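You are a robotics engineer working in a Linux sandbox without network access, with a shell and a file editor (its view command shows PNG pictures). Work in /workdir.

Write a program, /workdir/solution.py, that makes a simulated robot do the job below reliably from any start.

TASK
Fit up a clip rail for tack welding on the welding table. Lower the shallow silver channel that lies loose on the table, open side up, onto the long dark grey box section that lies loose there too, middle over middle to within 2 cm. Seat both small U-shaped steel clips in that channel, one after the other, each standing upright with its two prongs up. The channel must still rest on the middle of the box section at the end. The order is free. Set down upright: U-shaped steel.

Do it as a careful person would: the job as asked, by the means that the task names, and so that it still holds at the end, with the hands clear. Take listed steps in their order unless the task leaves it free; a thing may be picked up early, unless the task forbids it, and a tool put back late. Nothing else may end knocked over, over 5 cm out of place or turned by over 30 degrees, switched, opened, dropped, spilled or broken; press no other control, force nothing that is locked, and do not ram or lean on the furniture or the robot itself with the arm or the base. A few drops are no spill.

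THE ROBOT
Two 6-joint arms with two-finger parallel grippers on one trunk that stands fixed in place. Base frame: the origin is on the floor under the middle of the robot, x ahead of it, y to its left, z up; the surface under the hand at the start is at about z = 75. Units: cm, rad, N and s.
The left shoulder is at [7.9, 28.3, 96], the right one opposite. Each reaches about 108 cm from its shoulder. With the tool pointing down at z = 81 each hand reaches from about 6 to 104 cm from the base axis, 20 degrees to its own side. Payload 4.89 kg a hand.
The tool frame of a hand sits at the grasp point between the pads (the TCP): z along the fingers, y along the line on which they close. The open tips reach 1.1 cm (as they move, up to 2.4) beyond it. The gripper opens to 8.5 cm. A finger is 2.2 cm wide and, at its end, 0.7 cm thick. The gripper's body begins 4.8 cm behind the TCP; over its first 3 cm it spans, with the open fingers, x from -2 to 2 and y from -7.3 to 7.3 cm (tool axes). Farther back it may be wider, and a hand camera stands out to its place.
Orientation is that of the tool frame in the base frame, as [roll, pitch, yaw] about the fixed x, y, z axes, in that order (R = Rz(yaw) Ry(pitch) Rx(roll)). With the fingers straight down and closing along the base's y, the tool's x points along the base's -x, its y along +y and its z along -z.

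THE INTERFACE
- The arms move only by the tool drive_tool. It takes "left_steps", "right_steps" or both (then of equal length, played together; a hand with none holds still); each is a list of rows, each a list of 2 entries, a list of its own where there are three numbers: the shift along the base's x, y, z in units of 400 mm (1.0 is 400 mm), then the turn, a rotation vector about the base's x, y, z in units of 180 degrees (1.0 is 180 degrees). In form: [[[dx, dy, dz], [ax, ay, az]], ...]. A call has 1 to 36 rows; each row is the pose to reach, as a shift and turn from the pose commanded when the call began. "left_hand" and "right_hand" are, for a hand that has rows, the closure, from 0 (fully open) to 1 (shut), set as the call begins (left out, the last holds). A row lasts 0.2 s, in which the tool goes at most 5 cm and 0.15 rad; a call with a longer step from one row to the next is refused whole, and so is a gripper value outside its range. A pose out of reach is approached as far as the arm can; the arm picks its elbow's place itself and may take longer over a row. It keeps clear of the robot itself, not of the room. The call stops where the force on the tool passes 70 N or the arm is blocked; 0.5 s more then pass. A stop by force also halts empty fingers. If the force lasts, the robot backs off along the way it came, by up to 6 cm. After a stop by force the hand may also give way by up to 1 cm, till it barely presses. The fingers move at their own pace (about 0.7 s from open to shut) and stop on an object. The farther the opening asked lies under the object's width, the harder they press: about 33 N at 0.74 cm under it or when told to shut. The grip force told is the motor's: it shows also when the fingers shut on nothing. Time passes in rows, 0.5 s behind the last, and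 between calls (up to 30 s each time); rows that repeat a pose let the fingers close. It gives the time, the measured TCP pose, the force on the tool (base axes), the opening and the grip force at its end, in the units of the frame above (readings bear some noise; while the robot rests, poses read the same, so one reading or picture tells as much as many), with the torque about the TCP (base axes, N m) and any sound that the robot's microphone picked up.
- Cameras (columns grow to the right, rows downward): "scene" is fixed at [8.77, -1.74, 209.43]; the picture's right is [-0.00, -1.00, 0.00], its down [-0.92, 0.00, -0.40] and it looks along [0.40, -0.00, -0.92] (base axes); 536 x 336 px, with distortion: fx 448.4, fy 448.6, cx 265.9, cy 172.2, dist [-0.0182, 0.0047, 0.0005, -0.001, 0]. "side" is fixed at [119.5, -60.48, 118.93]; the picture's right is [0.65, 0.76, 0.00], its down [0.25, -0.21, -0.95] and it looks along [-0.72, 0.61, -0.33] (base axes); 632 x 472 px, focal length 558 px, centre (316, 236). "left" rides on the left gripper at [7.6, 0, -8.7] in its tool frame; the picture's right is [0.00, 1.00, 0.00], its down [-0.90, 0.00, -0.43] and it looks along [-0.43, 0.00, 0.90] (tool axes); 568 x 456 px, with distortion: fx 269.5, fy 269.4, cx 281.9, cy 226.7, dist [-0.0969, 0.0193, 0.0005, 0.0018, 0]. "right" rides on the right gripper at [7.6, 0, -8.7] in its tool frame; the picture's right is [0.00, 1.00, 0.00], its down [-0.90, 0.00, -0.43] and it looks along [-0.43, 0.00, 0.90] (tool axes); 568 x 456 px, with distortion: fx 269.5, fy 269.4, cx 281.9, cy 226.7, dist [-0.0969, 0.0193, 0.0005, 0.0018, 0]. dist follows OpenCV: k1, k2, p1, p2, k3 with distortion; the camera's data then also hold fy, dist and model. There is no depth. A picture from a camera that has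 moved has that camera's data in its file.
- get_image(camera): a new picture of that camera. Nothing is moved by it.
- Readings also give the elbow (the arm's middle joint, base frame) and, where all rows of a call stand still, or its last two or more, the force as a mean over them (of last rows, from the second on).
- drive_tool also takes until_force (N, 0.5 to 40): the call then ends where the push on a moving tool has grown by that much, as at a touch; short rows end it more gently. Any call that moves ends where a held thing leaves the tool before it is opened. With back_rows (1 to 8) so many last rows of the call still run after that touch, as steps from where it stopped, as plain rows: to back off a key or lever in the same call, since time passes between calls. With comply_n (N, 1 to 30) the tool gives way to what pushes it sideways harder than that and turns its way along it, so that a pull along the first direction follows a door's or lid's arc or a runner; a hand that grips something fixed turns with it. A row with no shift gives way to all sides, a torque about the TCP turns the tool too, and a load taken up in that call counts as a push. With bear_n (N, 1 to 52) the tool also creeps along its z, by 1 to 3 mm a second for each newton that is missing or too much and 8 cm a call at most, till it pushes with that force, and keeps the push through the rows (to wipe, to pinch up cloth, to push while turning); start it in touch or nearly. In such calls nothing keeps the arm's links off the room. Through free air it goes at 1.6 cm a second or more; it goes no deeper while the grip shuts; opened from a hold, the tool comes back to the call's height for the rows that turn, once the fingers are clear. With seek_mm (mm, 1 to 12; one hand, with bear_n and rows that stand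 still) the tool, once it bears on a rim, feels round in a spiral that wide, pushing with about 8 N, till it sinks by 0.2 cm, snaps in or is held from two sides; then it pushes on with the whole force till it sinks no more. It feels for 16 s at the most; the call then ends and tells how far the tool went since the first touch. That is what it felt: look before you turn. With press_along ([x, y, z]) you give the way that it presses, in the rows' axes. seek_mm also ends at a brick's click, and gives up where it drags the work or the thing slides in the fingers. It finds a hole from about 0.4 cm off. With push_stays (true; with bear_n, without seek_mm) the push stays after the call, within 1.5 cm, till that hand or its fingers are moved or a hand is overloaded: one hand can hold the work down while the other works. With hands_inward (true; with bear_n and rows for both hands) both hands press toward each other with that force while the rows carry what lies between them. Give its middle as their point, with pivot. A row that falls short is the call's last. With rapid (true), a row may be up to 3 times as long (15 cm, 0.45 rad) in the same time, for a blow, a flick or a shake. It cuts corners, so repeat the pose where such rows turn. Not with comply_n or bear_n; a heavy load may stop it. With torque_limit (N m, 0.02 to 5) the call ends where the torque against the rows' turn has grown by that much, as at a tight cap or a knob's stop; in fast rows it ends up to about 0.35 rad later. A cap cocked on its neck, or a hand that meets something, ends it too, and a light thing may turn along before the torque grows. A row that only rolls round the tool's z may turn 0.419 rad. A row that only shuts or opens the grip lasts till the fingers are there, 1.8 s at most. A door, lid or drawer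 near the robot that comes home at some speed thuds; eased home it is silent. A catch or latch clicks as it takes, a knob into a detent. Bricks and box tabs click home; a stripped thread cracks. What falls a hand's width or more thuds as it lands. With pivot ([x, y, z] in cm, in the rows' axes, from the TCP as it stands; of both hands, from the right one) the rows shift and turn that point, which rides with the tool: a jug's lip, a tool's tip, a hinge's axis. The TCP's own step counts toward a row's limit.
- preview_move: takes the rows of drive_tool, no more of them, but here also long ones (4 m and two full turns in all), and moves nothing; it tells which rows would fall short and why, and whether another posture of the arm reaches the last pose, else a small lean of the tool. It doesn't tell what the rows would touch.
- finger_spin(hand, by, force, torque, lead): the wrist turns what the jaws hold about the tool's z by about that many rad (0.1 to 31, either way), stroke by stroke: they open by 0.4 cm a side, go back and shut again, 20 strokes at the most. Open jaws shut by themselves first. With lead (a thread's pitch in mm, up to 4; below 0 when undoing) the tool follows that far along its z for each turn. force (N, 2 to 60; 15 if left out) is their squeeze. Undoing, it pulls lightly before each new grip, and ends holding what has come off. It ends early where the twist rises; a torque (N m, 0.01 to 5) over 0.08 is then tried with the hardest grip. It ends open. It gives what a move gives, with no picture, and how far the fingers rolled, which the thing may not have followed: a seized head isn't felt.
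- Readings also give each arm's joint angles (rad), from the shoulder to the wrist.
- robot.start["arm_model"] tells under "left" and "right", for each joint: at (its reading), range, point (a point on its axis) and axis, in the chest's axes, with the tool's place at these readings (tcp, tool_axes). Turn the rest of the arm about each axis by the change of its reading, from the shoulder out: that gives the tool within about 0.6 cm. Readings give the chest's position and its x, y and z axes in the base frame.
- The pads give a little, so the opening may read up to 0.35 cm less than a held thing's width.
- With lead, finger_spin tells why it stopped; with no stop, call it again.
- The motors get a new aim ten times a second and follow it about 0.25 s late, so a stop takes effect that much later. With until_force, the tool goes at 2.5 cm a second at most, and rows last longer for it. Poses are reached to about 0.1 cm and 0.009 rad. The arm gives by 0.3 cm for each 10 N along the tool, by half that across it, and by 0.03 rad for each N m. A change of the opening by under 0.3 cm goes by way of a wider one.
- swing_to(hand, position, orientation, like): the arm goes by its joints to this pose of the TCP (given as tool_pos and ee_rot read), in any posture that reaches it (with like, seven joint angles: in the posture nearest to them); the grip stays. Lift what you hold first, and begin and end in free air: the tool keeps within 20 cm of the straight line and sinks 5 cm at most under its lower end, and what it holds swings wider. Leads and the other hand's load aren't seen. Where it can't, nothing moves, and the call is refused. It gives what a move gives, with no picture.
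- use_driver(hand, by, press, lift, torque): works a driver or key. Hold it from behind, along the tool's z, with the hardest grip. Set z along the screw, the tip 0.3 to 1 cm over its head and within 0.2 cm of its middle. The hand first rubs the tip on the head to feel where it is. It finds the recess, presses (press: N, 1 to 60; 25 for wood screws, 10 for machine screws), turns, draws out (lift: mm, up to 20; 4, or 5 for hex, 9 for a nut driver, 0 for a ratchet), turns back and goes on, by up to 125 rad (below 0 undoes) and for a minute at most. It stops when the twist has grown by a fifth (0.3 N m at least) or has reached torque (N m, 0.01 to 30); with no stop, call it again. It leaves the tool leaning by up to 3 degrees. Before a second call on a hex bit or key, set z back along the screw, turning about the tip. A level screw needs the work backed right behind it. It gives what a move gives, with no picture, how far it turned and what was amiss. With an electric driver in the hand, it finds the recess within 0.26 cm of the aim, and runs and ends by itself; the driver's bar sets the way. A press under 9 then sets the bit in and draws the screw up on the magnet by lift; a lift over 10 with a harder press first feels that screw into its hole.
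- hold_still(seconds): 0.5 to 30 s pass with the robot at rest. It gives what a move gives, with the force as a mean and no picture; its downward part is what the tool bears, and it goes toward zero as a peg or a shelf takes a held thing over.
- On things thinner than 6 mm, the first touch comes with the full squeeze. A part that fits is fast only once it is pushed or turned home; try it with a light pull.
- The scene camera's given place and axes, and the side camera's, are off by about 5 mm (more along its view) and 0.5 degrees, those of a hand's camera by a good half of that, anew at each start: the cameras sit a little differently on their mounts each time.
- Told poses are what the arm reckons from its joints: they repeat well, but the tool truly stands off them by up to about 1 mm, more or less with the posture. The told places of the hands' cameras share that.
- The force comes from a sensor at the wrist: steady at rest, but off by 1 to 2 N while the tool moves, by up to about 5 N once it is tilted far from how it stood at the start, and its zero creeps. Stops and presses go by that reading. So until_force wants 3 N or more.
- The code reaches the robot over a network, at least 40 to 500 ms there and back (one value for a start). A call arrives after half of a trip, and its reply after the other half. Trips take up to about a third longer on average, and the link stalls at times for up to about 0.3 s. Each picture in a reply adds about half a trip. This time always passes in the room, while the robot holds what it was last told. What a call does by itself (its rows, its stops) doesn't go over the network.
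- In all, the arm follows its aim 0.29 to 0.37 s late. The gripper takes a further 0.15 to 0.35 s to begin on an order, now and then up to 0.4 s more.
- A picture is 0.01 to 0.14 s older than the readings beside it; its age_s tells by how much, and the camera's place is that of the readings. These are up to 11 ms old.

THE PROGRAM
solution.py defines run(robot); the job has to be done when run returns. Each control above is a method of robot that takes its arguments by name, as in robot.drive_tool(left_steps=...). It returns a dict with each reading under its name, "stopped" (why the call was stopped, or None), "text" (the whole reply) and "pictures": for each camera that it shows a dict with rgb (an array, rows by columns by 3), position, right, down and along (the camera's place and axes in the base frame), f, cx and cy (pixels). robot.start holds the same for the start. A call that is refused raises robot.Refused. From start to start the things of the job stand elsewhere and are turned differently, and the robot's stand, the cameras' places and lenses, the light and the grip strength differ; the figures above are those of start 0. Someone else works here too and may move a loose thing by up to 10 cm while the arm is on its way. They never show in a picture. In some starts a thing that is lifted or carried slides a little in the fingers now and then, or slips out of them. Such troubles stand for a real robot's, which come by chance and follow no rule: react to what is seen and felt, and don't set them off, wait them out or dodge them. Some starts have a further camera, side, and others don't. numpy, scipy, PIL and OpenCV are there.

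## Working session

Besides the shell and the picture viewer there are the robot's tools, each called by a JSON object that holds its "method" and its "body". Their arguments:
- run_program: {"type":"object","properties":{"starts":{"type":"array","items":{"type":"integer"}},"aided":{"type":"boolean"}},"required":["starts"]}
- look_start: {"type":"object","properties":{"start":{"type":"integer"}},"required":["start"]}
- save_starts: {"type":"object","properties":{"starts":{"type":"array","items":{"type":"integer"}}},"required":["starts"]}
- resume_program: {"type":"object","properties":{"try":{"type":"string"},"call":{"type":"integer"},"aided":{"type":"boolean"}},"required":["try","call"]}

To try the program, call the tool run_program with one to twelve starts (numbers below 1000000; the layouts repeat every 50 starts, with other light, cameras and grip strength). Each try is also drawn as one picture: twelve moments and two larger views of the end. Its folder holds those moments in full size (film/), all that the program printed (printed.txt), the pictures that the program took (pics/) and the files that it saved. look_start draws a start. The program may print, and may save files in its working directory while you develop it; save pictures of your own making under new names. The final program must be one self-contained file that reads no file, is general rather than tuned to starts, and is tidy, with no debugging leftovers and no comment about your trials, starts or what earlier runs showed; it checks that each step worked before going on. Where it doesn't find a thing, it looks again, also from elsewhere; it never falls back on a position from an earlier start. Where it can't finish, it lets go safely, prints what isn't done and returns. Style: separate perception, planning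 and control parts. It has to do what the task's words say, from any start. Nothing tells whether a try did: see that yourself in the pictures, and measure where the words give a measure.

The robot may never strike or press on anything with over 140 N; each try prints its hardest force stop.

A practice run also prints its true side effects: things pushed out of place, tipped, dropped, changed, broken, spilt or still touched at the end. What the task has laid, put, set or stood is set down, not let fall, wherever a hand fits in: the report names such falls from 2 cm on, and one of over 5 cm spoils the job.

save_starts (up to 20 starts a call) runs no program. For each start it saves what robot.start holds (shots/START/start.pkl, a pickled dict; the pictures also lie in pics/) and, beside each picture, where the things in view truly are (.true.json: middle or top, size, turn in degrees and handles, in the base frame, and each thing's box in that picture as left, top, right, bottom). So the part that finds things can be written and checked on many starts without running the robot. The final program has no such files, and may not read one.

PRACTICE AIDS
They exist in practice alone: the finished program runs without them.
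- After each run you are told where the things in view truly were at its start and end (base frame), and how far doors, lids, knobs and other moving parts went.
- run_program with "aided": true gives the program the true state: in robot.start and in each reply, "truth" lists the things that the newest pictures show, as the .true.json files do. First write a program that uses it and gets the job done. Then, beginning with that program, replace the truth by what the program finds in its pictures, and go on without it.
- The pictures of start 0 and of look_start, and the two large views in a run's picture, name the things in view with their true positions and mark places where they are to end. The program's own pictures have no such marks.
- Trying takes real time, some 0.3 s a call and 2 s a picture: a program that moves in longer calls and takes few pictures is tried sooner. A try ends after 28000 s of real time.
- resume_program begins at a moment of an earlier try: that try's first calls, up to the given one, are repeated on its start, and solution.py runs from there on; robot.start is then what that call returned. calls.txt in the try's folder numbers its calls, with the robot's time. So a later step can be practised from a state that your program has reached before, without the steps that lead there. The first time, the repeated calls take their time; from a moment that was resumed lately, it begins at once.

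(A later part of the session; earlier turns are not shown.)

```bash
cd /workdir && cat src/b_perception.py
```

```text
# ---------------------------------------------------------------------------------------------
# Perception
# ---------------------------------------------------------------------------------------------

ANGLE_BINS = 16
CHANCE_SCORE = 0.15
NUDGES = np.array([step for step in itertools.product(range(-3, 4), repeat=2) if np.hypot(*step) < 3.3])
ON_LEVEL = np.array([1, 1, 0, 0, 0, 0.3])
SHIFT_ONLY = np.array([1, 1, 1, 0, 0, 0])
ANY_WAY = np.array([1, 1, 1, 0.3, 0.3, 0.3])


def sphere_points(step, limit):
    """Unit vectors about a step apart, up to the limit's angle from the z axis."""
    vectors = []
    for polar in np.arange(0, limit + 1e-6, step):
        count = 4 * int(np.ceil(np.pi / 2 * np.sin(polar) / step - 1e-6)) or 1
        vectors += [turn(Z * 2 * np.pi * i / count) @ turn(Y * polar) @ Z for i in range(count)]
    return np.array(vectors)


EDGE_DIRECTIONS = np.array([d for d in sphere_points(11.25 * DEG, np.pi / 2) if d @ (1e-4, 1e-2, 1) > 0])


def find_edges(rgb):
    """Thin edges of a picture: strength (0 to 1) and direction for each pixel."""
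    log = np.log(rgb.astype(np.float32) + 25)
    red, green, blue = cv2.split(log)
    xx = yy = xy = 0
    for channel, sigma, floor in (((red + green + blue) / 3, 0.8, 0.004),
                                  (red - (green + blue) / 2, 1.3, 0.002)):
        smooth = cv2.GaussianBlur(channel, (0, 0), sigma)
        gx, gy = cv2.Scharr(smooth, -1, 1, 0) / 32, cv2.Scharr(smooth, -1, 0, 1) / 32
        grain = np.hypot(floor, np.median(np.hypot(gx, gy)))
        gx, gy = gx / grain, gy / grain
        xx, yy, xy = xx + gx * gx, yy + gy * gy, xy + gx * gy
    normal = 0.5 * np.arctan2(2 * xy, xx - yy)
    slope = np.sqrt(np.hypot(2 * xy, xx - yy))
    rows, columns = np.indices(slope.shape, np.float32)
    dx, dy = np.cos(normal), np.sin(normal)

    def beside(step):
        return cv2.remap(slope, columns + step * dx, rows + step * dy, cv2.INTER_LINEAR)

    crest = (slope >= beside(0.9)) & (slope >= beside(-0.9))
    sharp = np.maximum(slope - np.minimum(beside(2.5), beside(-2.5)), 0)
    return crest * sharp ** 2 / (sharp ** 2 + 2.0 ** 2), normal + np.pi / 2


def angle_bin(dx, dy):
    return np.rint(np.arctan2(dy, dx) * (ANGLE_BINS / np.pi)).astype(np.int32) % ANGLE_BINS


class View:
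    """One hand camera picture, freed of distortion, with its camera pose and its edges."""

    def __init__(self, picture):
        axes = np.column_stack([picture[k] for k in ("right", "down", "along")])
        self.camera = frame(picture["position"], axes)
        self.f = picture["f"]
        lens = np.array([[self.f, 0, picture["cx"]], [0, picture.get("fy", self.f), picture["cy"]], Z])
        height, width = picture["rgb"].shape[:2]
        border = width // 16
        self.centre = np.array([picture["cx"], picture["cy"]]) + border
        ideal = np.array([[self.f, 0, self.centre[0]], [0, self.f, self.centre[1]], Z])
        u, v = cv2.initUndistortRectifyMap(lens, np.array(picture.get("dist", np.zeros(5)), float), None,
                                           ideal, (width + 2 * border, height + border), cv2.CV_32FC1)
        self.rgb = cv2.remap(np.asarray(picture["rgb"], np.uint8), u, v, cv2.INTER_CUBIC,
                             borderMode=cv2.BORDER_REFLECT)
        self.clear = ((u > 1) & (u < width - 2) & (v > 1) & (v < height - 2)).astype(np.uint8)
        self.clear[[0, -1]] = self.clear[:, [0, -1]] = 0
        self.strength, self.angle = find_edges(self.rgb)
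        self._fields = {}

    def pixels(self, points):
        local = apply(inverse(self.camera), points)
        return self.f * local[..., :2] / np.maximum(local[..., 2:], 0.5) + self.centre

    def scale(self, point):
        """Pixels per cm at a point."""
        return self.f / max(apply(inverse(self.camera), point)[2], 8.0)

    def index(self, pixels):
        """Flat index of each pixel; outside the picture, of one on its rim."""
        height, width = self.clear.shape
        column = np.clip(pixels[..., 0] + 0.5, 0, width - 1).astype(np.int32)
        row = np.clip(pixels[..., 1] + 0.5, 0, height - 1).astype(np.int32)
        return row * width + column

    def behind(self, body):
        """This view without the pixels that a body in the foreground takes up."""
        view = copy.copy(self)
        view.clear, view._fields = self.clear.copy(), {}
        for slab in body.shape.slabs:
            corners = apply(body.pose, np.array(list(itertools.product(*slab.T))))
            if apply(inverse(self.camera), corners)[:, 2].max() > 4:
                hull = cv2.convexHull(np.rint(self.pixels(corners)).astype(np.int32))
                cv2.fillConvexPoly(view.clear, hull, 0)
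                cv2.polylines(view.clear, [hull], True, 0, 4)
        return view

    def without(self, bodies):
        """This view without the edges that the given bodies account for."""
        view = copy.copy(self)
        view.strength, view._fields = self.strength.copy(), {}
        along, across = np.meshgrid(np.linspace(-0.6, 0.6, 19), np.arange(-2.5, 2.6, 0.7))
        for body in bodies:
            points, tangents, lengths = self.edges_of(body, bodies)
            spots = (self.pixels(points) + along.reshape(-1, 1, 1) * tangents * lengths[:, None]
                     + across.reshape(-1, 1, 1) * tangents[:, ::-1] * (-1, 1))
            index = self.index(spots)
            off = wrap(self.angle.ravel()[index] - np.arctan2(tangents[:, 1], tangents[:, 0]), np.pi)
            view.strength.ravel()[index[abs(off) < 15 * DEG]] = 0
        return view

    def edges_of(self, body, others=()):
        """A body's visible edge points, with their directions and lengths in the picture."""
        points = apply(body.pose, body.shape.points)
        pixels = self.pixels(points)
        shown = self.clear.ravel()[self.index(pixels)] > 0
        for other in {body, *others}:
            into = inverse(other.pose)
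            shown[shown] = ~other.shape.hides(apply(into, self.camera[:3, 3]), apply(into, points[shown]))
        points = points[shown]
        steps = self.pixels(points + body.shape.steps[shown] @ body.pose[:3, :3].T) - pixels[shown]
        lengths = np.linalg.norm(steps, axis=1) + 1e-6
        return points, steps / lengths[:, None], lengths

    def evidence(self, index, bins, blur=1):
        """How clearly an edge of the given direction lies within about blur pixels."""
        blur = 2.0 ** np.clip(np.rint(np.log2(blur)), 0, 3)
        if blur not in self._fields:
            strength = self.strength * self.clear
            edge = strength > 0.02
            layers = np.zeros(strength.shape + (ANGLE_BINS,), np.float32)
            off = wrap(self.angle[edge][:, None] - np.arange(ANGLE_BINS) * np.pi / ANGLE_BINS, np.pi)
            layers[edge] = strength[edge][:, None] * np.exp(-0.5 * (off / (14 * DEG)) ** 2)
            near = np.minimum(cv2.GaussianBlur(layers, (0, 0), blur) * np.float32(2.5 * blur), 1)
            span = int(24 + 6 * blur)
            self._fields[blur] = np.rint(127 * (near - cv2.blur(near, (span, span)))).astype(np.int8).ravel()
        return self._fields[blur][index * ANGLE_BINS + bins] * np.float32(1 / 127)


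@dataclass(eq=False)
class Match(Body):
    """A body as fitted to pictures, which bear out the share score of its length pixels of edge."""

    score: float = 0.0
    length: float = 0.0

    @property
    def merit(self):
        return (self.score - CHANCE_SCORE) * self.length


def rate(body, views, others=()):
    found, expected = 0.0, 40.0
    for view in views:
        points, tangents, lengths = view.edges_of(body, others)
        pixels = view.pixels(points) + NUDGES[:, None]
        found += (view.evidence(view.index(pixels), angle_bin(*tangents.T)) @ lengths).max()
        expected += lengths.sum()
    return Match(body.shape, body.pose, found / expected, expected)


def fit(body, views, freedom, others=(), reach=0.6, axes=np.eye(3)):
    """Pull a body onto the edges within reach (cm) of its own.

    freedom holds the likely shifts along and turns about the given axes; zero locks one.
    """
    basis = np.kron(np.eye(2), axes) * freedom
    moved = np.zeros(6)
    for share in (1.0, 0.8, 0.6, 0.45, 0.3, 0.2):
        normal, pull = np.eye(6), -moved
        for view in views:
            points, tangents, lengths = view.edges_of(body, others)
            if len(points) < 4:
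                continue
            span = max(2.5, share * reach * view.scale(body.centre))
            scan = np.linspace(-span, span, 2 * int(2 * span) + 1)
            pixels, across = view.pixels(points), tangents[:, ::-1] * (-1, 1)
            profile = view.evidence(view.index(pixels + scan[:, None, None] * across), angle_bin(*tangents.T))
            profile = profile * (1 - 0.6 * (scan[:, None] / span) ** 2)
            weights = np.maximum(profile.max(0), 0) ** 2 * lengths / (4 * span)
            motions = basis.T[:, None, :3] + np.cross(basis.T[:, None, 3:], points - body.centre)
            slopes = ((view.pixels(points + 0.01 * motions) - pixels) * across).sum(2) * 100
            normal += (slopes * weights) @ slopes.T
            pull += (slopes * weights) @ scan[profile.argmax(0)]
        change = np.linalg.solve(normal, pull)
        moved, twist = moved + change, basis @ change
        body = Body(body.shape, shifted(turn_about(body.centre, twist[3:]) @ body.pose, twist[:3]))
    return rate(body, views, others)


def best_move(body, views, moves, others=(), slack=0.09):
    """The body after that one of the rigid moves which lays it best onto the edges."""
    support = -8 * np.sqrt(np.linalg.norm(moves[:, :3, :3] @ body.centre + moves[:, :3, 3] - body.centre, axis=1))
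    for view in views:
        points, tangents, lengths = view.edges_of(body, others)
        index = view.index(view.pixels(points @ moves[:, :3, :3].transpose(0, 2, 1) + moves[:, None, :3, 3]))
        evidence = view.evidence(index, angle_bin(*tangents.T), slack * view.scale(body.centre))
        support = support + np.where(view.clear.ravel()[index], evidence, CHANCE_SCORE) @ lengths
    return Body(body.shape, moves[np.argmax(support)] @ body.pose)


def moves_about(point, shifts, rotvecs):
    turns = np.array([turn_about(point, rotvec) for rotvec in rotvecs])
    moves = np.tile(turns, (len(shifts), 1, 1))
    moves[:, :3, 3] += np.repeat(shifts, len(turns), axis=0)
    return moves


def track(body, views, others=()):
    """Fit a resting body that is expected within about a centimetre of its pose."""
    spans = body.shape.size * np.linalg.norm(body.pose[:2, :3], axis=0)
    along = unit(body.pose[:3, spans.argmax()] * (1, 1, 0))
    across, ticks = np.cross(Z, along), np.linspace(-0.7, 0.7, 15)
    shifts = [a * along + b * across for a in ticks[1::2] for b in ticks]
    body = best_move(body, views, moves_about(body.centre, shifts, np.outer(ticks[1::2] * 1.6 / spans.max(), Z)), others)
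    return fit(body, views, ON_LEVEL, others, reach=0.2)


def pad_edges(opening):
    """The edges of the finger pads that a hand camera sees, in the tool frame."""
    y, tip, edges = opening / 2, tip_reach(opening) - 0.08, []
    root, x = tip - PAD_LENGTH, PAD_HALF_WIDTH
    for a, b in (((x, y + 0.13, root), (x, y + 0.13, tip - 0.2)), ((x, y + 0.75, root), (x, y + 0.75, tip - 0.2)),
                 ((-x, y + 0.05, root + 0.2), (-x, y + 0.05, tip - 0.3)), ((0.9, y, tip), (-0.9, y, tip)),
                 ((x, y + 0.15, root), (x, y + 0.7, root)), ((x, y + 0.15, tip - 0.1), (x, y + 0.7, tip - 0.1))):
        edges += [(a, b), (np.multiply(a, (1, -1, 1)), np.multiply(b, (1, -1, 1)))]
    return Shape([((0, 0, -9), (0, 0, -9))], edges, 0.1)


def mount_error(views_and_tools, opening):
    """How far (tool axes) a hand camera sits off its told place, judged by where it sees the pads."""
    views = []
    for view, tool in views_and_tools:
        views.append(copy.copy(view))
        views[-1].camera = inverse(tool) @ view.camera
    pads, axes = pad_edges(opening), views[0].camera[:3, :3]
    sideways, ahead = np.arange(-1.2, 1.21, 0.08), np.arange(-1.8, 1.81, 0.15)
    shifts = np.array(list(itertools.product(sideways, sideways, ahead))) @ axes.T
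    support = 0
    for view in views:
        points, tangents, lengths = (a[::2] for a in view.edges_of(Body(pads, frame())))
        support += view.evidence(view.index(view.pixels(points + shifts[:, None])), angle_bin(*tangents.T), 2) @ lengths
    fits = [fit(Body(pads, frame(shifts[i])), views, SHIFT_ONLY, reach=0.12) for i in np.argsort(-support)[:8]]
    best = max(fits, key=lambda match: match.score)
    return -best.centre if best.score > 0.3 else np.zeros(3)


class EdgeVolume:
    """The edges of several views, cast back into a block of space above the table."""

    STEP = 0.4

    def __init__(self, views, low, high):
        self.low = np.array(low, float)
        ticks = [np.arange(a, b + self.STEP, self.STEP, dtype=np.float32) for a, b in zip(low, high)]
        grid = np.stack(np.meshgrid(*ticks, indexing="ij"), -1).transpose(2, 0, 1, 3)
        self.size, grid = grid.shape[:3], grid.reshape(-1, 3)
        self.rays, self.total, self._support = [], np.full(len(grid), 3.0, np.float32), {}
        for view in views:
            pixels = view.pixels(grid)
            index = view.index(pixels)
            cells = np.flatnonzero(view.clear.ravel()[index]).astype(np.int32)
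            if len(cells):
                weight = view.f / np.linalg.norm(grid[cells] - view.camera[:3, 3], axis=1).astype(np.float32)
                plane = ((pixels[cells] - view.centre) / view.f).T.astype(np.float32, order="C")
                self.rays.append((view, cells, index[cells], plane, weight, 0.3 * np.percentile(weight, 75)))
                self.total[cells] += weight

    def support(self, direction):
        """Mean evidence, in each cell (z, x, y), of an edge that runs in this direction."""
        key = abs(EDGE_DIRECTIONS @ direction).argmax()
        if key not in self._support:
            sums = np.zeros(len(self.total), np.float32)
            for view, cells, index, (x, y), weight, blur in self.rays:
                d = (EDGE_DIRECTIONS[key] @ view.camera[:3, :3]).astype(np.float32)
                dx, dy = d[0] - x * d[2], d[1] - y * d[2]
                length = np.minimum(np.sqrt(dx * dx + dy * dy), 1)
                sums[cells] += weight * length * view.evidence(index, angle_bin(dx, dy), max(blur, 2))
            self._support[key] = (127 * sums / self.total).astype(np.int8).reshape(self.size)
        return self._support[key]

    def search(self, shape, rotations, feet, count):
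        """The likeliest poses among the rotations, with the lowest point between the heights in feet."""
        depth, rows, columns = self.size
        keep = thinned(shape)
        levels, peaks = int((feet[1] - feet[0]) / self.STEP) + 1, []
        for rotation in rotations:
            height = feet[0] - (shape.corners @ rotation[2]).min()
            offsets = np.rint((shape.points[keep] @ rotation.T + (height - self.low[2]) * Z) / self.STEP)
            supports = [self.support(axis) for axis in rotation.T]
            sums = np.zeros((levels, rows, columns), np.int16)
            for (i, j, k), axis in zip(offsets.astype(int).tolist(), abs(shape.steps[keep]).argmax(1)):
                block = supports[axis][k:k + levels, max(i, 0):max(rows + i, 0), max(j, 0):max(columns + j, 0)]
                a, b, c = block.shape
                sums[:a, max(-i, 0):max(-i, 0) + b, max(-j, 0):max(-j, 0) + c] += block
            plan = sums.max(0)
            tops = np.argwhere((plan == cv2.dilate(plan, np.ones((7, 7), np.uint8))) & (plan > 0))
            for i, j in tops[np.argsort(-plan[tuple(tops.T)])[:count // 2 + 1]]:
                place = np.array([*self.low[:2], height]) + self.STEP * np.array([i, j, sums[:, i, j].argmax()])
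                peaks.append((plan[i, j], Body(shape, frame(place, rotation))))
        bodies = []
        for _, body in sorted(peaks, key=lambda peak: -peak[0]):
            if all(body.mismatch(other) > 0.8 + shape.size[0] / 15 for other in bodies):
                bodies.append(body)
                if len(bodies) == count:
                    break
        return bodies


def thinned(shape):
    """Indices of a shape's edge points, less those that lie close to another of their direction."""
    keep, axes = [], abs(shape.steps).argmax(1)
    for i, point in enumerate(shape.points):
        room = np.where(np.arange(3) == axes[i], 0.3 + shape.size / 30, 0.35)
        if not any(axes[j] == axes[i] and (abs(shape.points[j] - point) < room).all() for j in keep):
            keep.append(i)
    return keep


def headings(attitude, step, period=np.pi):
    return [turn(Z * yaw) @ attitude for yaw in np.arange(0, period - 1e-6, step)]
```

```bash
cd /workdir && cat src/b_scene.py
```

```text
TABLE_LOW, TABLE_HIGH = np.array([28.0, -60.0]), np.array([122.0, 60.0])
CELL = 0.5
CLUTTER_HEIGHT = 4.0
STRAY = 12.0
UPS = (Z, X, -X, Y, -Y, -Z)
YAW_STEP = {BOX: 2 * DEG, CHANNEL: 2.5 * DEG, CLIP: 11.25 * DEG}
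LOOK_ALIKE_TURNS = {BOX: (), CHANNEL: (np.pi,), CLIP: (np.pi / 2, np.pi, -np.pi / 2)}
FAIR_SCORE, GOOD_SCORE, SURE_SCORE = 0.2, 0.25, 0.31


def toppled_rotations(shape):
    """The ways in which a part may come to lie after a fall."""
    if shape is CLIP:
        attitudes = [turn(swing(up, Z)) for up in sphere_points(15 * DEG, 170 * DEG) if up @ (1e-3, 1, 0) > 0]
        return [r for attitude in attitudes + [turn(X * np.pi)] for r in headings(attitude, 15 * DEG, 2 * np.pi)]
    angles = [(0, roll) for roll in range(30, 360, 30)] + list(itertools.product(range(-21, 22, 3), (-15, 0, 15)))
    attitudes = [turn(Y * pitch * DEG) @ turn(X * roll * DEG) for pitch, roll in angles]
    return [r for attitude in attitudes for r in headings(attitude, 3 * DEG)] if shape is CHANNEL else []


def cells(points):
    """Indices of points in the maps of the table."""
    index = (np.clip(points[..., :2], TABLE_LOW, TABLE_HIGH - CELL) - TABLE_LOW) / CELL
    return tuple(np.rint(index).astype(np.int32).T)


def widened(plan, margin):
    span = 2 * int(round(margin / CELL)) + 1
    return cv2.dilate(plan, cv2.getStructuringElement(cv2.MORPH_ELLIPSE, (span, span)))


def footprint(body):
    plan = np.zeros(np.rint((TABLE_HIGH - TABLE_LOW) / CELL).astype(int), np.uint8)
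    return cv2.fillConvexPoly(plan, cv2.convexHull(np.column_stack(cells(body.corners)[::-1])), 1)


def find_clutter(views, parts):
    """Map of where the views show other things than bare table and the parts."""
    ticks = [np.arange(a, b, CELL) for a, b in zip(TABLE_LOW, TABLE_HIGH)]
    grid = np.stack(np.meshgrid(*ticks, TABLE_Z + 1, indexing="ij"), -1)[:, :, 0]
    busy = seen = 0.01
    for view in views:
        view = functools.reduce(View.behind, parts, view)
        index = view.index(view.pixels(grid))
        density = 19 * cv2.blur((view.strength > 0.75) * view.clear.astype(np.float32), (19, 19))
        busy = busy + (view.clear * np.minimum(density, 1)).ravel()[index]
        seen = seen + view.clear.ravel()[index]
    clutter = (busy > 0.6 * seen).astype(np.uint8)
    for part in parts:
        clutter &= 1 - widened(footprint(part), 2.0)
    _, labels, stats, _ = cv2.connectedComponentsWithStats(clutter)
    return clutter * (stats[:, cv2.CC_STAT_AREA] * CELL ** 2 > 35)[labels]


@dataclass(eq=False)
class Part(Body):
    """A piece of the job where it was last seen or left; found tells whether that still holds."""

    name: str = ""
    found: bool = False


class Scene:
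    """What is known of the table: the four parts and the clutter around them."""

    def __init__(self):
        self.box, self.channel = Part(BOX, None, "box section"), Part(CHANNEL, None, "channel")
        self.clips = [Part(CLIP, None, "clip"), Part(CLIP, None, "clip")]
        self.parts = [self.box, self.channel, *self.clips]
        self.clutter = None

    def others(self, *parts):
        return [part for part in self.parts if part.found and part not in parts]

    def load(self, part):
        """A part and those that ride on it."""
        later = self.parts[self.parts.index(part) + 1:] if part.shape is not CLIP else []
        return [part] + [other for other in later if other.found and other.foot > part.foot + 0.15
                         and part.gap(other) < 0.5]

    def relief(self, ignored, margin):
        """Map of the heights of what stands on the table, widened by a margin."""
        relief = np.float32(TABLE_Z) + np.float32(CLUTTER_HEIGHT) * self.clutter
        for part in self.parts:
            if part.pose is not None and part not in ignored:
                plan = footprint(part) if part.found else widened(footprint(part), STRAY)
                relief = np.maximum(relief, np.float32(part.top) * plan)
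        return widened(relief, margin)

    def channel_is_centred(self):
        if not (self.box.found and self.channel.found):
            return False
        pose = inverse(self.box.pose) @ self.channel.pose
        return (abs(pose[0, 3]) < 1.2 and abs(pose[1, 3]) < 0.8 and abs(pose[1, 0]) < 5 * DEG
                and self.channel.tilt < 5 * DEG and abs(self.channel.foot - self.box.top) < 0.5)

    def is_seated(self, clip):
        if not (clip.found and self.channel.found):
            return False
        x, y, _ = apply(inverse(self.channel.pose), clip.centre)
        return (abs(x) < (CHANNEL.size[0] - CLIP.size[1]) / 2 and abs(y) < 1.2 and clip.tilt < 8 * DEG
                and abs(clip.foot - self.channel.foot - CHANNEL_WALL) < 0.5)

    def survey(self, views):
        """Find the parts upright on the table, in views that cover all of it."""
        for part in self.parts:
            search = Search(self, part, views, TABLE_LOW, TABLE_HIGH, TABLE_Z, TABLE_Z + part.shape.size[2])
            search.on_level(np.eye(3), TABLE_Z, 30 if part.shape is CLIP else 8)
            search.conclude()
        self.clutter = find_clutter(views, self.others())

    def confirm(self, part, views, min_score=FAIR_SCORE):
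        """Find a part where it is expected (with at least that score), or shifted on the same level."""
        radius = STRAY + part.shape.size.max() / 2
        search = Search(self, part, views, part.centre[:2] - radius, part.centre[:2] + radius, part.foot, part.top)
        search.as_expected(min_score)
        search.on_level(part.pose[:3, :3], part.foot, 8)
        return search.conclude()

    def examine(self, part, views, place):
        """Find a part around a place, however it lies, in close views from several sides."""
        radius = STRAY + 4 + part.shape.size.max() / 2
        search = Search(self, part, views, place[:2] - radius, place[:2] + radius, TABLE_Z, TABLE_Z + 10.5)
        if part.pose is not None:
            search.as_expected()
        search.in_space(headings(np.eye(3), YAW_STEP[part.shape]), 0.0 if part.shape is BOX else 6.0)
        if not search.is_as_expected():
            search.in_space(toppled_rotations(part.shape), 6.0 if part.shape is CLIP else 0.5)
        return search.conclude()


class Search:
    """The rival explanations of where one part lies within a block of space."""

    def __init__(self, scene, part, views, low, high, bottom, top):
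        self.scene, self.part, self.others = scene, part, scene.others(part)
        flush = [other for other in self.others if CLIP not in (part.shape, other.shape)
                 and part.pose is not None and part.gap(other) < 0.3]
        self.views = [view.without([other for other in self.others if other not in flush]) for view in views]
        self.volume = EdgeVolume(self.views, (*low, bottom), (*high, top))
        self.expected, self.matches = None, []

    def as_expected(self, min_score=FAIR_SCORE):
        self.expected = track(self.part, self.views, self.others)
        if self.expected.score > min_score:
            self.matches.append(self.expected)

    def on_level(self, attitude, level, count):
        shape = self.part.shape
        rotations = headings(attitude, YAW_STEP[shape], np.pi if attitude[2, 2] > 0.999 else 2 * np.pi)
        bodies = self.volume.search(shape, rotations, (level, level), count)
        self._admit([fit(body, self.views, ON_LEVEL, self.others) for body in bodies])

    def in_space(self, rotations, rise):
        shape = self.part.shape
        self._admit([self._settle(body) for body in self.volume.search(shape, rotations, (TABLE_Z, TABLE_Z + rise), 16)])
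        leaders = sorted(self.matches, key=self._rank)[-3:]
        self._admit([self._settle(Body(shape, match.pose @ frame(rotation=turn(X * angle))))
                     for match in leaders for angle in LOOK_ALIKE_TURNS[shape]])

    def is_as_expected(self):
        best = self._best()
        return best is not None and best is self.expected and best.score > SURE_SCORE and best.tilt < DEG

    def conclude(self):
        """Take the best explanation as the part's pose, if it is good enough."""
        best, part = self._best(), self.part
        part.found = best is not None
        if part.found:
            poses = (best.pose, best.pose @ frame(rotation=turn(Z * np.pi)))
            part.pose = best.pose if part.pose is None else min(poses, key=lambda p: np.linalg.norm(p - part.pose))
        return part.found

    def _rank(self, match):
        return 1.2 * match.merit + 5 * match.shape.size[0] if match is self.expected else match.merit

    def _best(self):
        good = [match for match in self.matches if match.score > GOOD_SCORE or match is self.expected]
        return max(good, key=self._rank, default=None)

    def _admit(self, matches):
        """Keep the matches that rest on something and sink into nothing."""
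        for match in matches:
            gap = min((match.gap(other) for other in self.others), default=np.inf)
            flat = abs(match.pose[2, :3]).max() > 0.9999 and abs(match.foot - TABLE_Z) < 0.1
            propped = gap < 0.6 or not flat and self.scene.clutter[cells(match.corners)].any()
            if gap > -0.7 and match.foot > TABLE_Z - 0.6 and (flat or propped):
                self.matches.append(match)

    def _settle(self, body):
        """Fit a body freely, then flat on the nearest support if that explains the edges as well."""
        if body.shape is BOX:
            return fit(body, self.views, ON_LEVEL, self.others)
        free = fit(body, self.views, ANY_WAY, self.others)
        up = max(UPS, key=lambda axis: free.pose[2, :3] @ axis)
        levels = [TABLE_Z] + [other.centre[2] + top for other in self.others for top in other.shape.slabs[:, 1, 2]]
        flat = min((free.laid(up, level) for level in levels), key=free.mismatch)
        if flat.mismatch(free) < 1.0:
            flat = fit(flat, self.views, ON_LEVEL, self.others, reach=0.4)
            if flat.score > 0.85 * free.score or flat.mismatch(free) < 0.4:
                return flat
        return free
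```

```bash
cd /workdir && cat src/c_planning.py
```

```text
# ---------------------------------------------------------------------------------------------
# Planning
# ---------------------------------------------------------------------------------------------

CLEARANCE = 2.5
HOVER = 12.0
SLOT = 4.5
ARM_SPACING = 31.0
HIGH_Z = 104.0
CAMERA_PLACE, CAMERA_PITCH = np.array([7.6, 0.0, -8.7]), 21 * DEG
HALF_TURN = frame(rotation=turn(Z * np.pi))
LEANS = np.array([0, 15, -15, 30, -30, 45, -45, 60, -60]) * DEG
ROLLS = np.arange(0, 49, 8) * DEG


def pointing(position, yaw=0.0, lean=0.0):
    """A tool pose with the camera facing along yaw and the fingers leaning that way."""
    return frame(position, turn(Z * yaw) @ turn(-Y * lean) @ TOOL_DOWN)


def backed(tool, distance):
    return tool @ frame(-distance * Z)


class Arm:
    """The reach of one arm with its elbow up, measured from the robot's arm model."""

    def __init__(self, hand, start):
        model, self.side = start["arm_model"][hand], SIDE[hand]
        points, tcp = np.array(model["point"]), np.array(model["tcp"])
        across, along = np.array(model["axis"][1]), np.array(model["tool_axes"][2])
        self.base = points[0] + start["chest position"]
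        self.length = sum(np.linalg.norm(np.cross(points[i] - points[3], across)) for i in (1, 4))
        self.offset = (points[5] - points[0]) @ across
        self.wrist = np.linalg.norm(np.cross(tcp - points[5], along))
        self.hand = (tcp - points[5]) @ along
        self.roll_limit = model["range"][6][1] - 12 * DEG

    def posture(self, tool):
        """The arm's bearing, its stretch, the roll of its last joint and the height of its wrist."""
        x, y, z = tool[:3, 3] - self.hand * tool[:3, 2] - self.base
        radius = np.sqrt(max(x * x + y * y - self.offset ** 2, 1.0))
        bearing = np.arctan2(y, x) - np.arctan2(self.offset, radius)
        ahead = np.cos(bearing) * X + np.sin(bearing) * Y
        pitch = np.arctan2(tool[:3, 2] @ ahead, -tool[2, 2])
        link = np.cos(pitch) * ahead + np.sin(pitch) * Z
        rise = z - self.wrist * np.sin(pitch)
        stretch = np.hypot(radius - self.wrist * np.cos(pitch), rise)
        return bearing, stretch, np.arctan2(-link @ tool[:3, 1], -link @ tool[:3, 0]), self.base[2] + rise

    def strain(self, tool, spare=0.0):
        """How awkward a tool pose is; infinite where it or the way in to it is out of reach."""
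        bearing, stretch, roll, wrist_z = self.posture(tool)
        slack, crossing = self.length - 1.3 - spare - stretch, spare - self.side * tool[1, 3]
        folded = stretch - HOVER * max(tool[0, 2] * np.cos(bearing) + tool[1, 2] * np.sin(bearing), 0) < 20
        across_body = crossing > 36 or self.side * bearing < -50 * DEG
        if slack < 0 or folded or across_body or abs(roll) > self.roll_limit or wrist_z < TABLE_Z + 12:
            return np.inf
        return 0.25 * abs(roll) + 0.1 * max(4 - slack, 0) + 0.02 * max(crossing, 0)

    def nearest(self, tool):
        """A tool pose, drawn in toward the shoulder as far as the arm's length demands."""
        bearing, stretch, _, _ = self.posture(tool)
        return shifted(tool, turn(Z * bearing) @ X * min(self.length - 0.8 - stretch, 0))

    def angles(self, tool):
        """A tool's lean about x and y, and its yaw as wound on the last joint."""
        lean = swing(-Z, tool[:3, 2])
        bearing, _, roll, _ = self.posture(tool)
        yaw = heading(turn(-lean) @ -tool[:3, 0])
        return np.array([*lean[:2], bearing + roll + wrap(yaw - bearing - roll)])

    def between(self, start, goal, step):
        """Poses from start to goal that turn the way which the last joint allows."""
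        a, b = (np.concatenate([pose[:3, 3], self.angles(pose)]) for pose in (start, goal))
        count = int(max(np.linalg.norm((b - a)[:3]) / step, np.linalg.norm((b - a)[3:]) / 0.115)) + 2
        return [frame(row[:3], turn((*row[3:5], 0)) @ turn(Z * row[5]) @ TOOL_DOWN) for row in np.linspace(a, b, count)]


@dataclass
class Hold:
    """A place to grip a shape: the pads close along axis on point, their tips up to depth beyond it."""

    point: tuple
    axis: np.ndarray
    width: float
    depth: float
    cost: float

    @property
    def is_pinch(self):
        return self.width < 1


HOLDS = {
    BOX: [Hold((0, 0, 0), Y, BOX.size[1], 1.2, 0.0)],
    CHANNEL: [Hold((x, 0, 0), Y, CHANNEL.size[1], 0.62, abs(x)) for x in (0, -2, 2)]
    + [Hold((x, s * (CHANNEL.size[1] - CHANNEL_WALL) / 2, 0), Y, CHANNEL_WALL, 0.35, 5 + abs(x))
       for x in (0, -4, 4) for s in (-1, 1)],
    CLIP: [Hold((0, 0, 0), Y, CLIP.size[1], depth, 1.7 - depth) for depth in (1.7, 0.8, 0.0)]
    + [Hold((0, s * 1.6, z), X, CLIP.size[0], depth, cost - depth)
       for s in (-1, 1) for z, cost in ((-1.5, 3.5), (0.5, 4.0)) for depth in (1.2, 0.5)],
}


@dataclass(eq=False)
class Bite:
    """A grasp: the tool's pose in the part's frame as the fingers close, and once they hold."""

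    take: np.ndarray
    held: np.ndarray
    width: float
    cost: float

    @property
    def opening(self):
        return self.width + 1.8


@dataclass(eq=False)
class Move:
    """A part, the hand and grasp that take it, and the pose that it is brought to."""

    part: Part
    hand: str
    bite: Bite
    goal: np.ndarray
    is_final: bool = False

    @property
    def take(self):
        return self.part.pose @ self.bite.take

    @property
    def put(self):
        return self.goal @ self.bite.held

    @property
    def poised(self):
        """The tool pose on the way in at which the tips are just short of the part."""
        points = apply(inverse(self.bite.take), self.part.shape.outline)
        return backed(self.take, tip_reach(self.bite.opening) - points[abs(points[:, 0]) < 3, 2].min() + 1.0)


def bites(shape, ups, pinches):
    """The grasps that come from above and keep off the support, for each of the upward directions."""
    found = []
    for hold, sign, lean in itertools.product(HOLDS[shape], (1, -1), LEANS):
        y = sign * hold.axis
        if abs(ups[0] @ y) > 0.85 or hold.is_pinch and not (pinches and ups[0][2] > 0.9):
            continue
        z = turn(y * lean) @ unit(y * (ups[0] @ y) - ups[0])
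        if max(z @ up for up in ups) > -np.cos(62 * DEG):
            continue
        tip, span = tip_reach(hold.width), hold.width / 2 + PAD_THICKNESS
        tool = frame(hold.point + (hold.depth - tip) * z, np.column_stack([np.cross(y, z), y, z]))
        tips = apply(tool, np.array(list(itertools.product((-PAD_HALF_WIDTH, PAD_HALF_WIDTH), (-span, span), [tip]))))
        room = 0.2 + hold.is_pinch * (hold.width - 0.05)
        back = max(0, *(((shape.corners @ up).min() + room - (tips @ up).min()) / -(z @ up) for up in ups))
        if back > hold.depth + 0.5:
            continue
        tool, cost = backed(tool, back), hold.cost + sum(np.arccos(min(-z @ up, 1)) for up in ups)
        for roll in ROLLS if hold.is_pinch else [0.0]:
            # A wall that is pinched askew rolls the part on its edge into line with the fingers.
            rolling = turn_about(hold.point - Z * shape.size[2] / 2, -X * roll * np.sign(hold.point[1]))
            take = shifted(rolling @ tool, Z * max(0, 1.75 * np.sin(roll) - 0.2))
            found.append(Bite(take, inverse(rolling) @ take, hold.width, cost + 2 * roll))
    return sorted(found, key=lambda bite: bite.cost)


class Planner:
    """Chooses grasps, places, routes and viewpoints from what the scene holds."""

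    def __init__(self, start, scene):
        self.arms = {hand: Arm(hand, start) for hand in HANDS}
        self.scene = scene
        self.failed_takes = []

    def final_poses(self, part):
        """Where a part is to end, as (cost, pose)."""
        box, channel = self.scene.box, self.scene.channel
        if part is channel:
            poses = [(0.0, shifted(box.pose, Z * (BOX.size[2] + CHANNEL.size[2]) / 2))]
        else:
            rise, poses = (CLIP.size[2] - CHANNEL.size[2]) / 2 + CHANNEL_WALL, []
            mates = self.scene.others(box, channel, part)
            for x in np.array([-1, 1, -1.7, 1.7, 0]) * SLOT:
                body = Body(CLIP, channel.pose @ frame((x, 0, rise), turn(Z * np.pi / 2)))
                if all(body.gap(mate) > 2.5 for mate in mates):
                    in_the_way = sum(x * apply(inverse(channel.pose), mate.centre)[0] > 0 for mate in mates)
                    poses.append((0.4 * in_the_way + abs(abs(x) - SLOT), body.pose))
        return [(cost, pose @ flip) for cost, pose in poses for flip in (frame(), HALF_TURN)]

    def free_spots(self, part, up, suits):
        """The nearest poses on bare table, with an axis of the part upward, that suit; as (cost, pose)."""
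        relief = self.scene.relief(self.scene.load(part), 5.0 if part.shape is CLIP else 2.5)
        laid, spots = part.laid(up, TABLE_Z), []
        for yaw in np.arange(-180, 180, 45 if part.shape is CLIP else 15) * DEG:
            rotation = turn(Z * yaw) @ laid.pose[:3, :3]
            outline = part.shape.outline[::7] @ rotation.T
            for place in itertools.product(np.arange(54, 100, 2.0), np.arange(-32, 33, 2.0), laid.centre[2:]):
                if relief[cells(outline + place)].max() <= TABLE_Z:
                    way = np.linalg.norm(place - laid.centre) + abs(yaw) * part.shape.size[0] / 2
                    spots.append((0.1 * way, frame(place, rotation)))
        spots.sort(key=lambda spot: spot[0])
        return list(itertools.islice((spot for spot in spots if suits(spot[1])), 40))

    def next_move(self, part):
        """The move that brings a part to its end, or else one step nearer to that."""
        finals = self.final_poses(part)
        move = self.best_move(part, finals, self.grips(part, Z, pinches=False))
        if move:
            move.is_final = True
            return move
        last_grips = self.last_grips(part, finals)
        if not last_grips:
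            box = self.scene.box
            return self.best_move(box, self.free_spots(box, Z, self.is_handy), self.grips(box, Z))

        def leads_on(pose):
            return any(self.arms[hand].strain(pose @ flip @ bite.take, spare=1.5) < np.inf
                       for hand, bite in last_grips for flip in (frame(), HALF_TURN))

        for up in UPS if part.shape is CLIP else [Z]:
            grips = self.grips(part, up)
            move = grips and self.best_move(part, self.free_spots(part, up, leads_on if up is Z else self.is_handy), grips)
            if move:
                return move
        return None

    def is_handy(self, pose):
        return all(arm.strain(pointing(pose[:3, 3]), spare=3.0) < np.inf for arm in self.arms.values())

    def grips(self, part, up, pinches=True):
        """The ways to take a part where it lies, for setting it down with an axis up; as (cost, hand, bite)."""
        grips, load = [], self.scene.load(part)
        for bite in bites(part.shape, (part.pose[2, :3], up), pinches):
            tool = part.pose @ bite.take
            strains = {hand: arm.strain(tool) for hand, arm in self.arms.items()}
            if min(strains.values()) < np.inf:
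                cost = bite.cost + self.crowding(tool, bite, load)
                cost += 2 * sum(np.linalg.norm((tool - failed) * (1, 1, 1, 0.3)) < 0.5 for failed in self.failed_takes)
                grips += [(cost + strain, hand, bite) for hand, strain in strains.items() if cost + strain < np.inf]
        return grips

    def last_grips(self, part, finals):
        """The best few pairs of hand and grasp that can set an upright part at its end."""
        grips = []
        for bite, hand in itertools.product(bites(part.shape, (Z, Z), pinches=False), HANDS):
            if grips and bite.cost > grips[0][1].cost + 0.1:
                break
            if self.best_move(part, finals, [(0.0, hand, bite)]):
                grips.append((hand, bite))
        return grips

    def best_move(self, part, goals, grips):
        """The cheapest pairing of a grip with a goal that the hand reaches and has room at."""
        options, load = [], self.scene.load(part)
        for grip_cost, hand, bite in sorted(grips, key=lambda grip: grip[0])[:150]:
            arm = self.arms[hand]
            roll = arm.posture(part.pose @ bite.take)[2]
            for goal_cost, goal in goals:
                move = Move(part, hand, bite, goal)
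                strain = arm.strain(move.put)
                if strain < np.inf:
                    options.append((grip_cost + goal_cost + strain + 0.2 * abs(arm.posture(move.put)[2] - roll), move))
        least, best = np.inf, None
        for cost, move in sorted(options, key=lambda option: option[0]):
            if cost >= least:
                break
            cost += self.crowding(move.put, move.bite, load)
            if cost < least:
                least, best = cost, move
        return best

    def crowding(self, tool, bite, load):
        """How tight the open hand's way in to a pose is; infinite where it would touch something."""
        hands = [Body(gripper_shape(bite.opening), backed(tool, back)) for back in (0.0, 2.0, 4.5)]
        gap = min((hand.gap(other) for other in self.scene.others(*load) for hand in hands
                   if other.shape.distance(apply(inverse(other.pose), hand.centre)[None]) < 16), default=np.inf)
        if gap < 0.1 or hands[0].foot < TABLE_Z + 0.05:
            return np.inf
        low = hands[0].outline[hands[0].outline[:, 2] < TABLE_Z + CLUTTER_HEIGHT]
        return 0.5 * max(1.0 - gap, 0) + 3 * max(0.35 - gap, 0) + 2.0 * self.scene.clutter[cells(low)].any()

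    def route(self, hand, start, goal, opening, load=(), lift=CLEARANCE):
        """Tool poses from above start to above goal that keep the hand and its load clear of the rest.

        An empty hand keeps to the straight line where it can; a load stays low, yet clears
        what is in the way even if it sags to the finger tips.
        """
        arm, relief = self.arms[hand], self.scene.relief(load, 2.0)
        sag = load[0].shape.size[2] - 0.2 if load else 0.0
        ceiling = relief + np.where(relief > TABLE_Z, max(CLEARANCE, sag), lift)
        points = np.vstack([gripper_shape(opening).outline] + [apply(inverse(start), part.outline) for part in load])
        path = arm.between(start, goal, 2.0 if load else 4.0)
        needs = np.array([pose[2, 3] + (ceiling[cells(apply(pose, points))] - apply(pose, points)[:, 2]).max()
                          for pose in path])
        order = np.arange(len(path))
        heights = (needs - 2.0 * np.maximum(abs(order[:, None] - order) - 1, 0)).max(1)
        rises = heights - [pose[2, 3] for pose in path]
        return [arm.nearest(shifted(pose, Z * (rise if load else max(rise, 0)))) for pose, rise in zip(path, rises)]

    def survey_stations(self):
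        """Poses of both hands from which their cameras cover the table."""
        return [{hand: pointing((x, y * SIDE[hand], HIGH_Z), lean=lean * DEG) for hand in HANDS}
                for x, y, lean in ((56, 34, 0), (58, 15, 0), (80, 17, 10))]

    def search_places(self, part):
        """Where to look for a missing part: where it was, then all over the table."""
        places = [np.array([x, y, TABLE_Z + 2]) for x in (50, 74, 98) for y in (-13, 13, -39, 39)]
        if part.pose is None:
            return places
        last = np.array([*part.centre[:2], TABLE_Z + 3])
        return [last] + sorted(places, key=lambda place: np.linalg.norm(place - last))

    def stand_by(self, hand, busy_poses):
        """A pose for the idle hand, aside from the other's poses, with its camera on the box section's flank."""
        side, box = SIDE[hand], self.scene.box
        reach = max(side * backed(pose, back)[1, 3] for pose in busy_poses for back in (0, 25))
        if box.pose is None:
            return pointing((45, side * max(reach + ARM_SPACING, 10), HIGH_Z))
        y = side * max(reach + ARM_SPACING, side * box.centre[1] + ARM_SPACING, 10)
        places = [np.array([x, y, HIGH_Z]) for x in ((45, 60, 75) if abs(y) < 50 else (45,))]
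        place = max(places, key=lambda p: abs((box.centre - p) @ box.pose[:3, 1]) / np.linalg.norm(box.centre - p) ** 3)
        sight = box.centre - place
        slant = np.arctan2(np.hypot(*sight[:2]) + CAMERA_PLACE[0], -sight[2] - CAMERA_PLACE[2])
        return pointing(place, heading(sight), min(slant - CAMERA_PITCH, 35 * DEG))

    def viewpoint(self, hand, place, yaw):
        """The closest tool pose in reach whose camera faces a place along yaw."""
        for slant, distance in ((33 * DEG, 24), (48 * DEG, 28), (58 * DEG, 38)):
            eye = place + distance * turn(Z * yaw) @ turn(-Y * slant) @ Z
            tool = pointing(eye, yaw, slant - CAMERA_PITCH) @ frame(-CAMERA_PLACE)
            if self.arms[hand].strain(tool) < np.inf:
                return tool
        return None

    def tours(self, place):
        """Rounds of close looks at a place, as (hand, poses): from the near side, then from the far side."""
        hand = "left" if place[1] > 0 else "right"
        arm, box = self.arms[hand], self.scene.box
        yaw = heading(place - arm.base)
        if box.pose is not None and np.linalg.norm(box.centre - place) < BOX.size[0]:
            yaw += np.clip(wrap(heading(box.pose[:3, 1]) - yaw, np.pi), -40 * DEG, 40 * DEG)
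        for turns in ((-55, 0, 55), (-125, 125)):
            poses = [self.viewpoint(hand, place, yaw + angle * DEG) for angle in turns]
            yield hand, sorted((pose for pose in poses if pose is not None), key=lambda pose: arm.posture(pose)[2])
```

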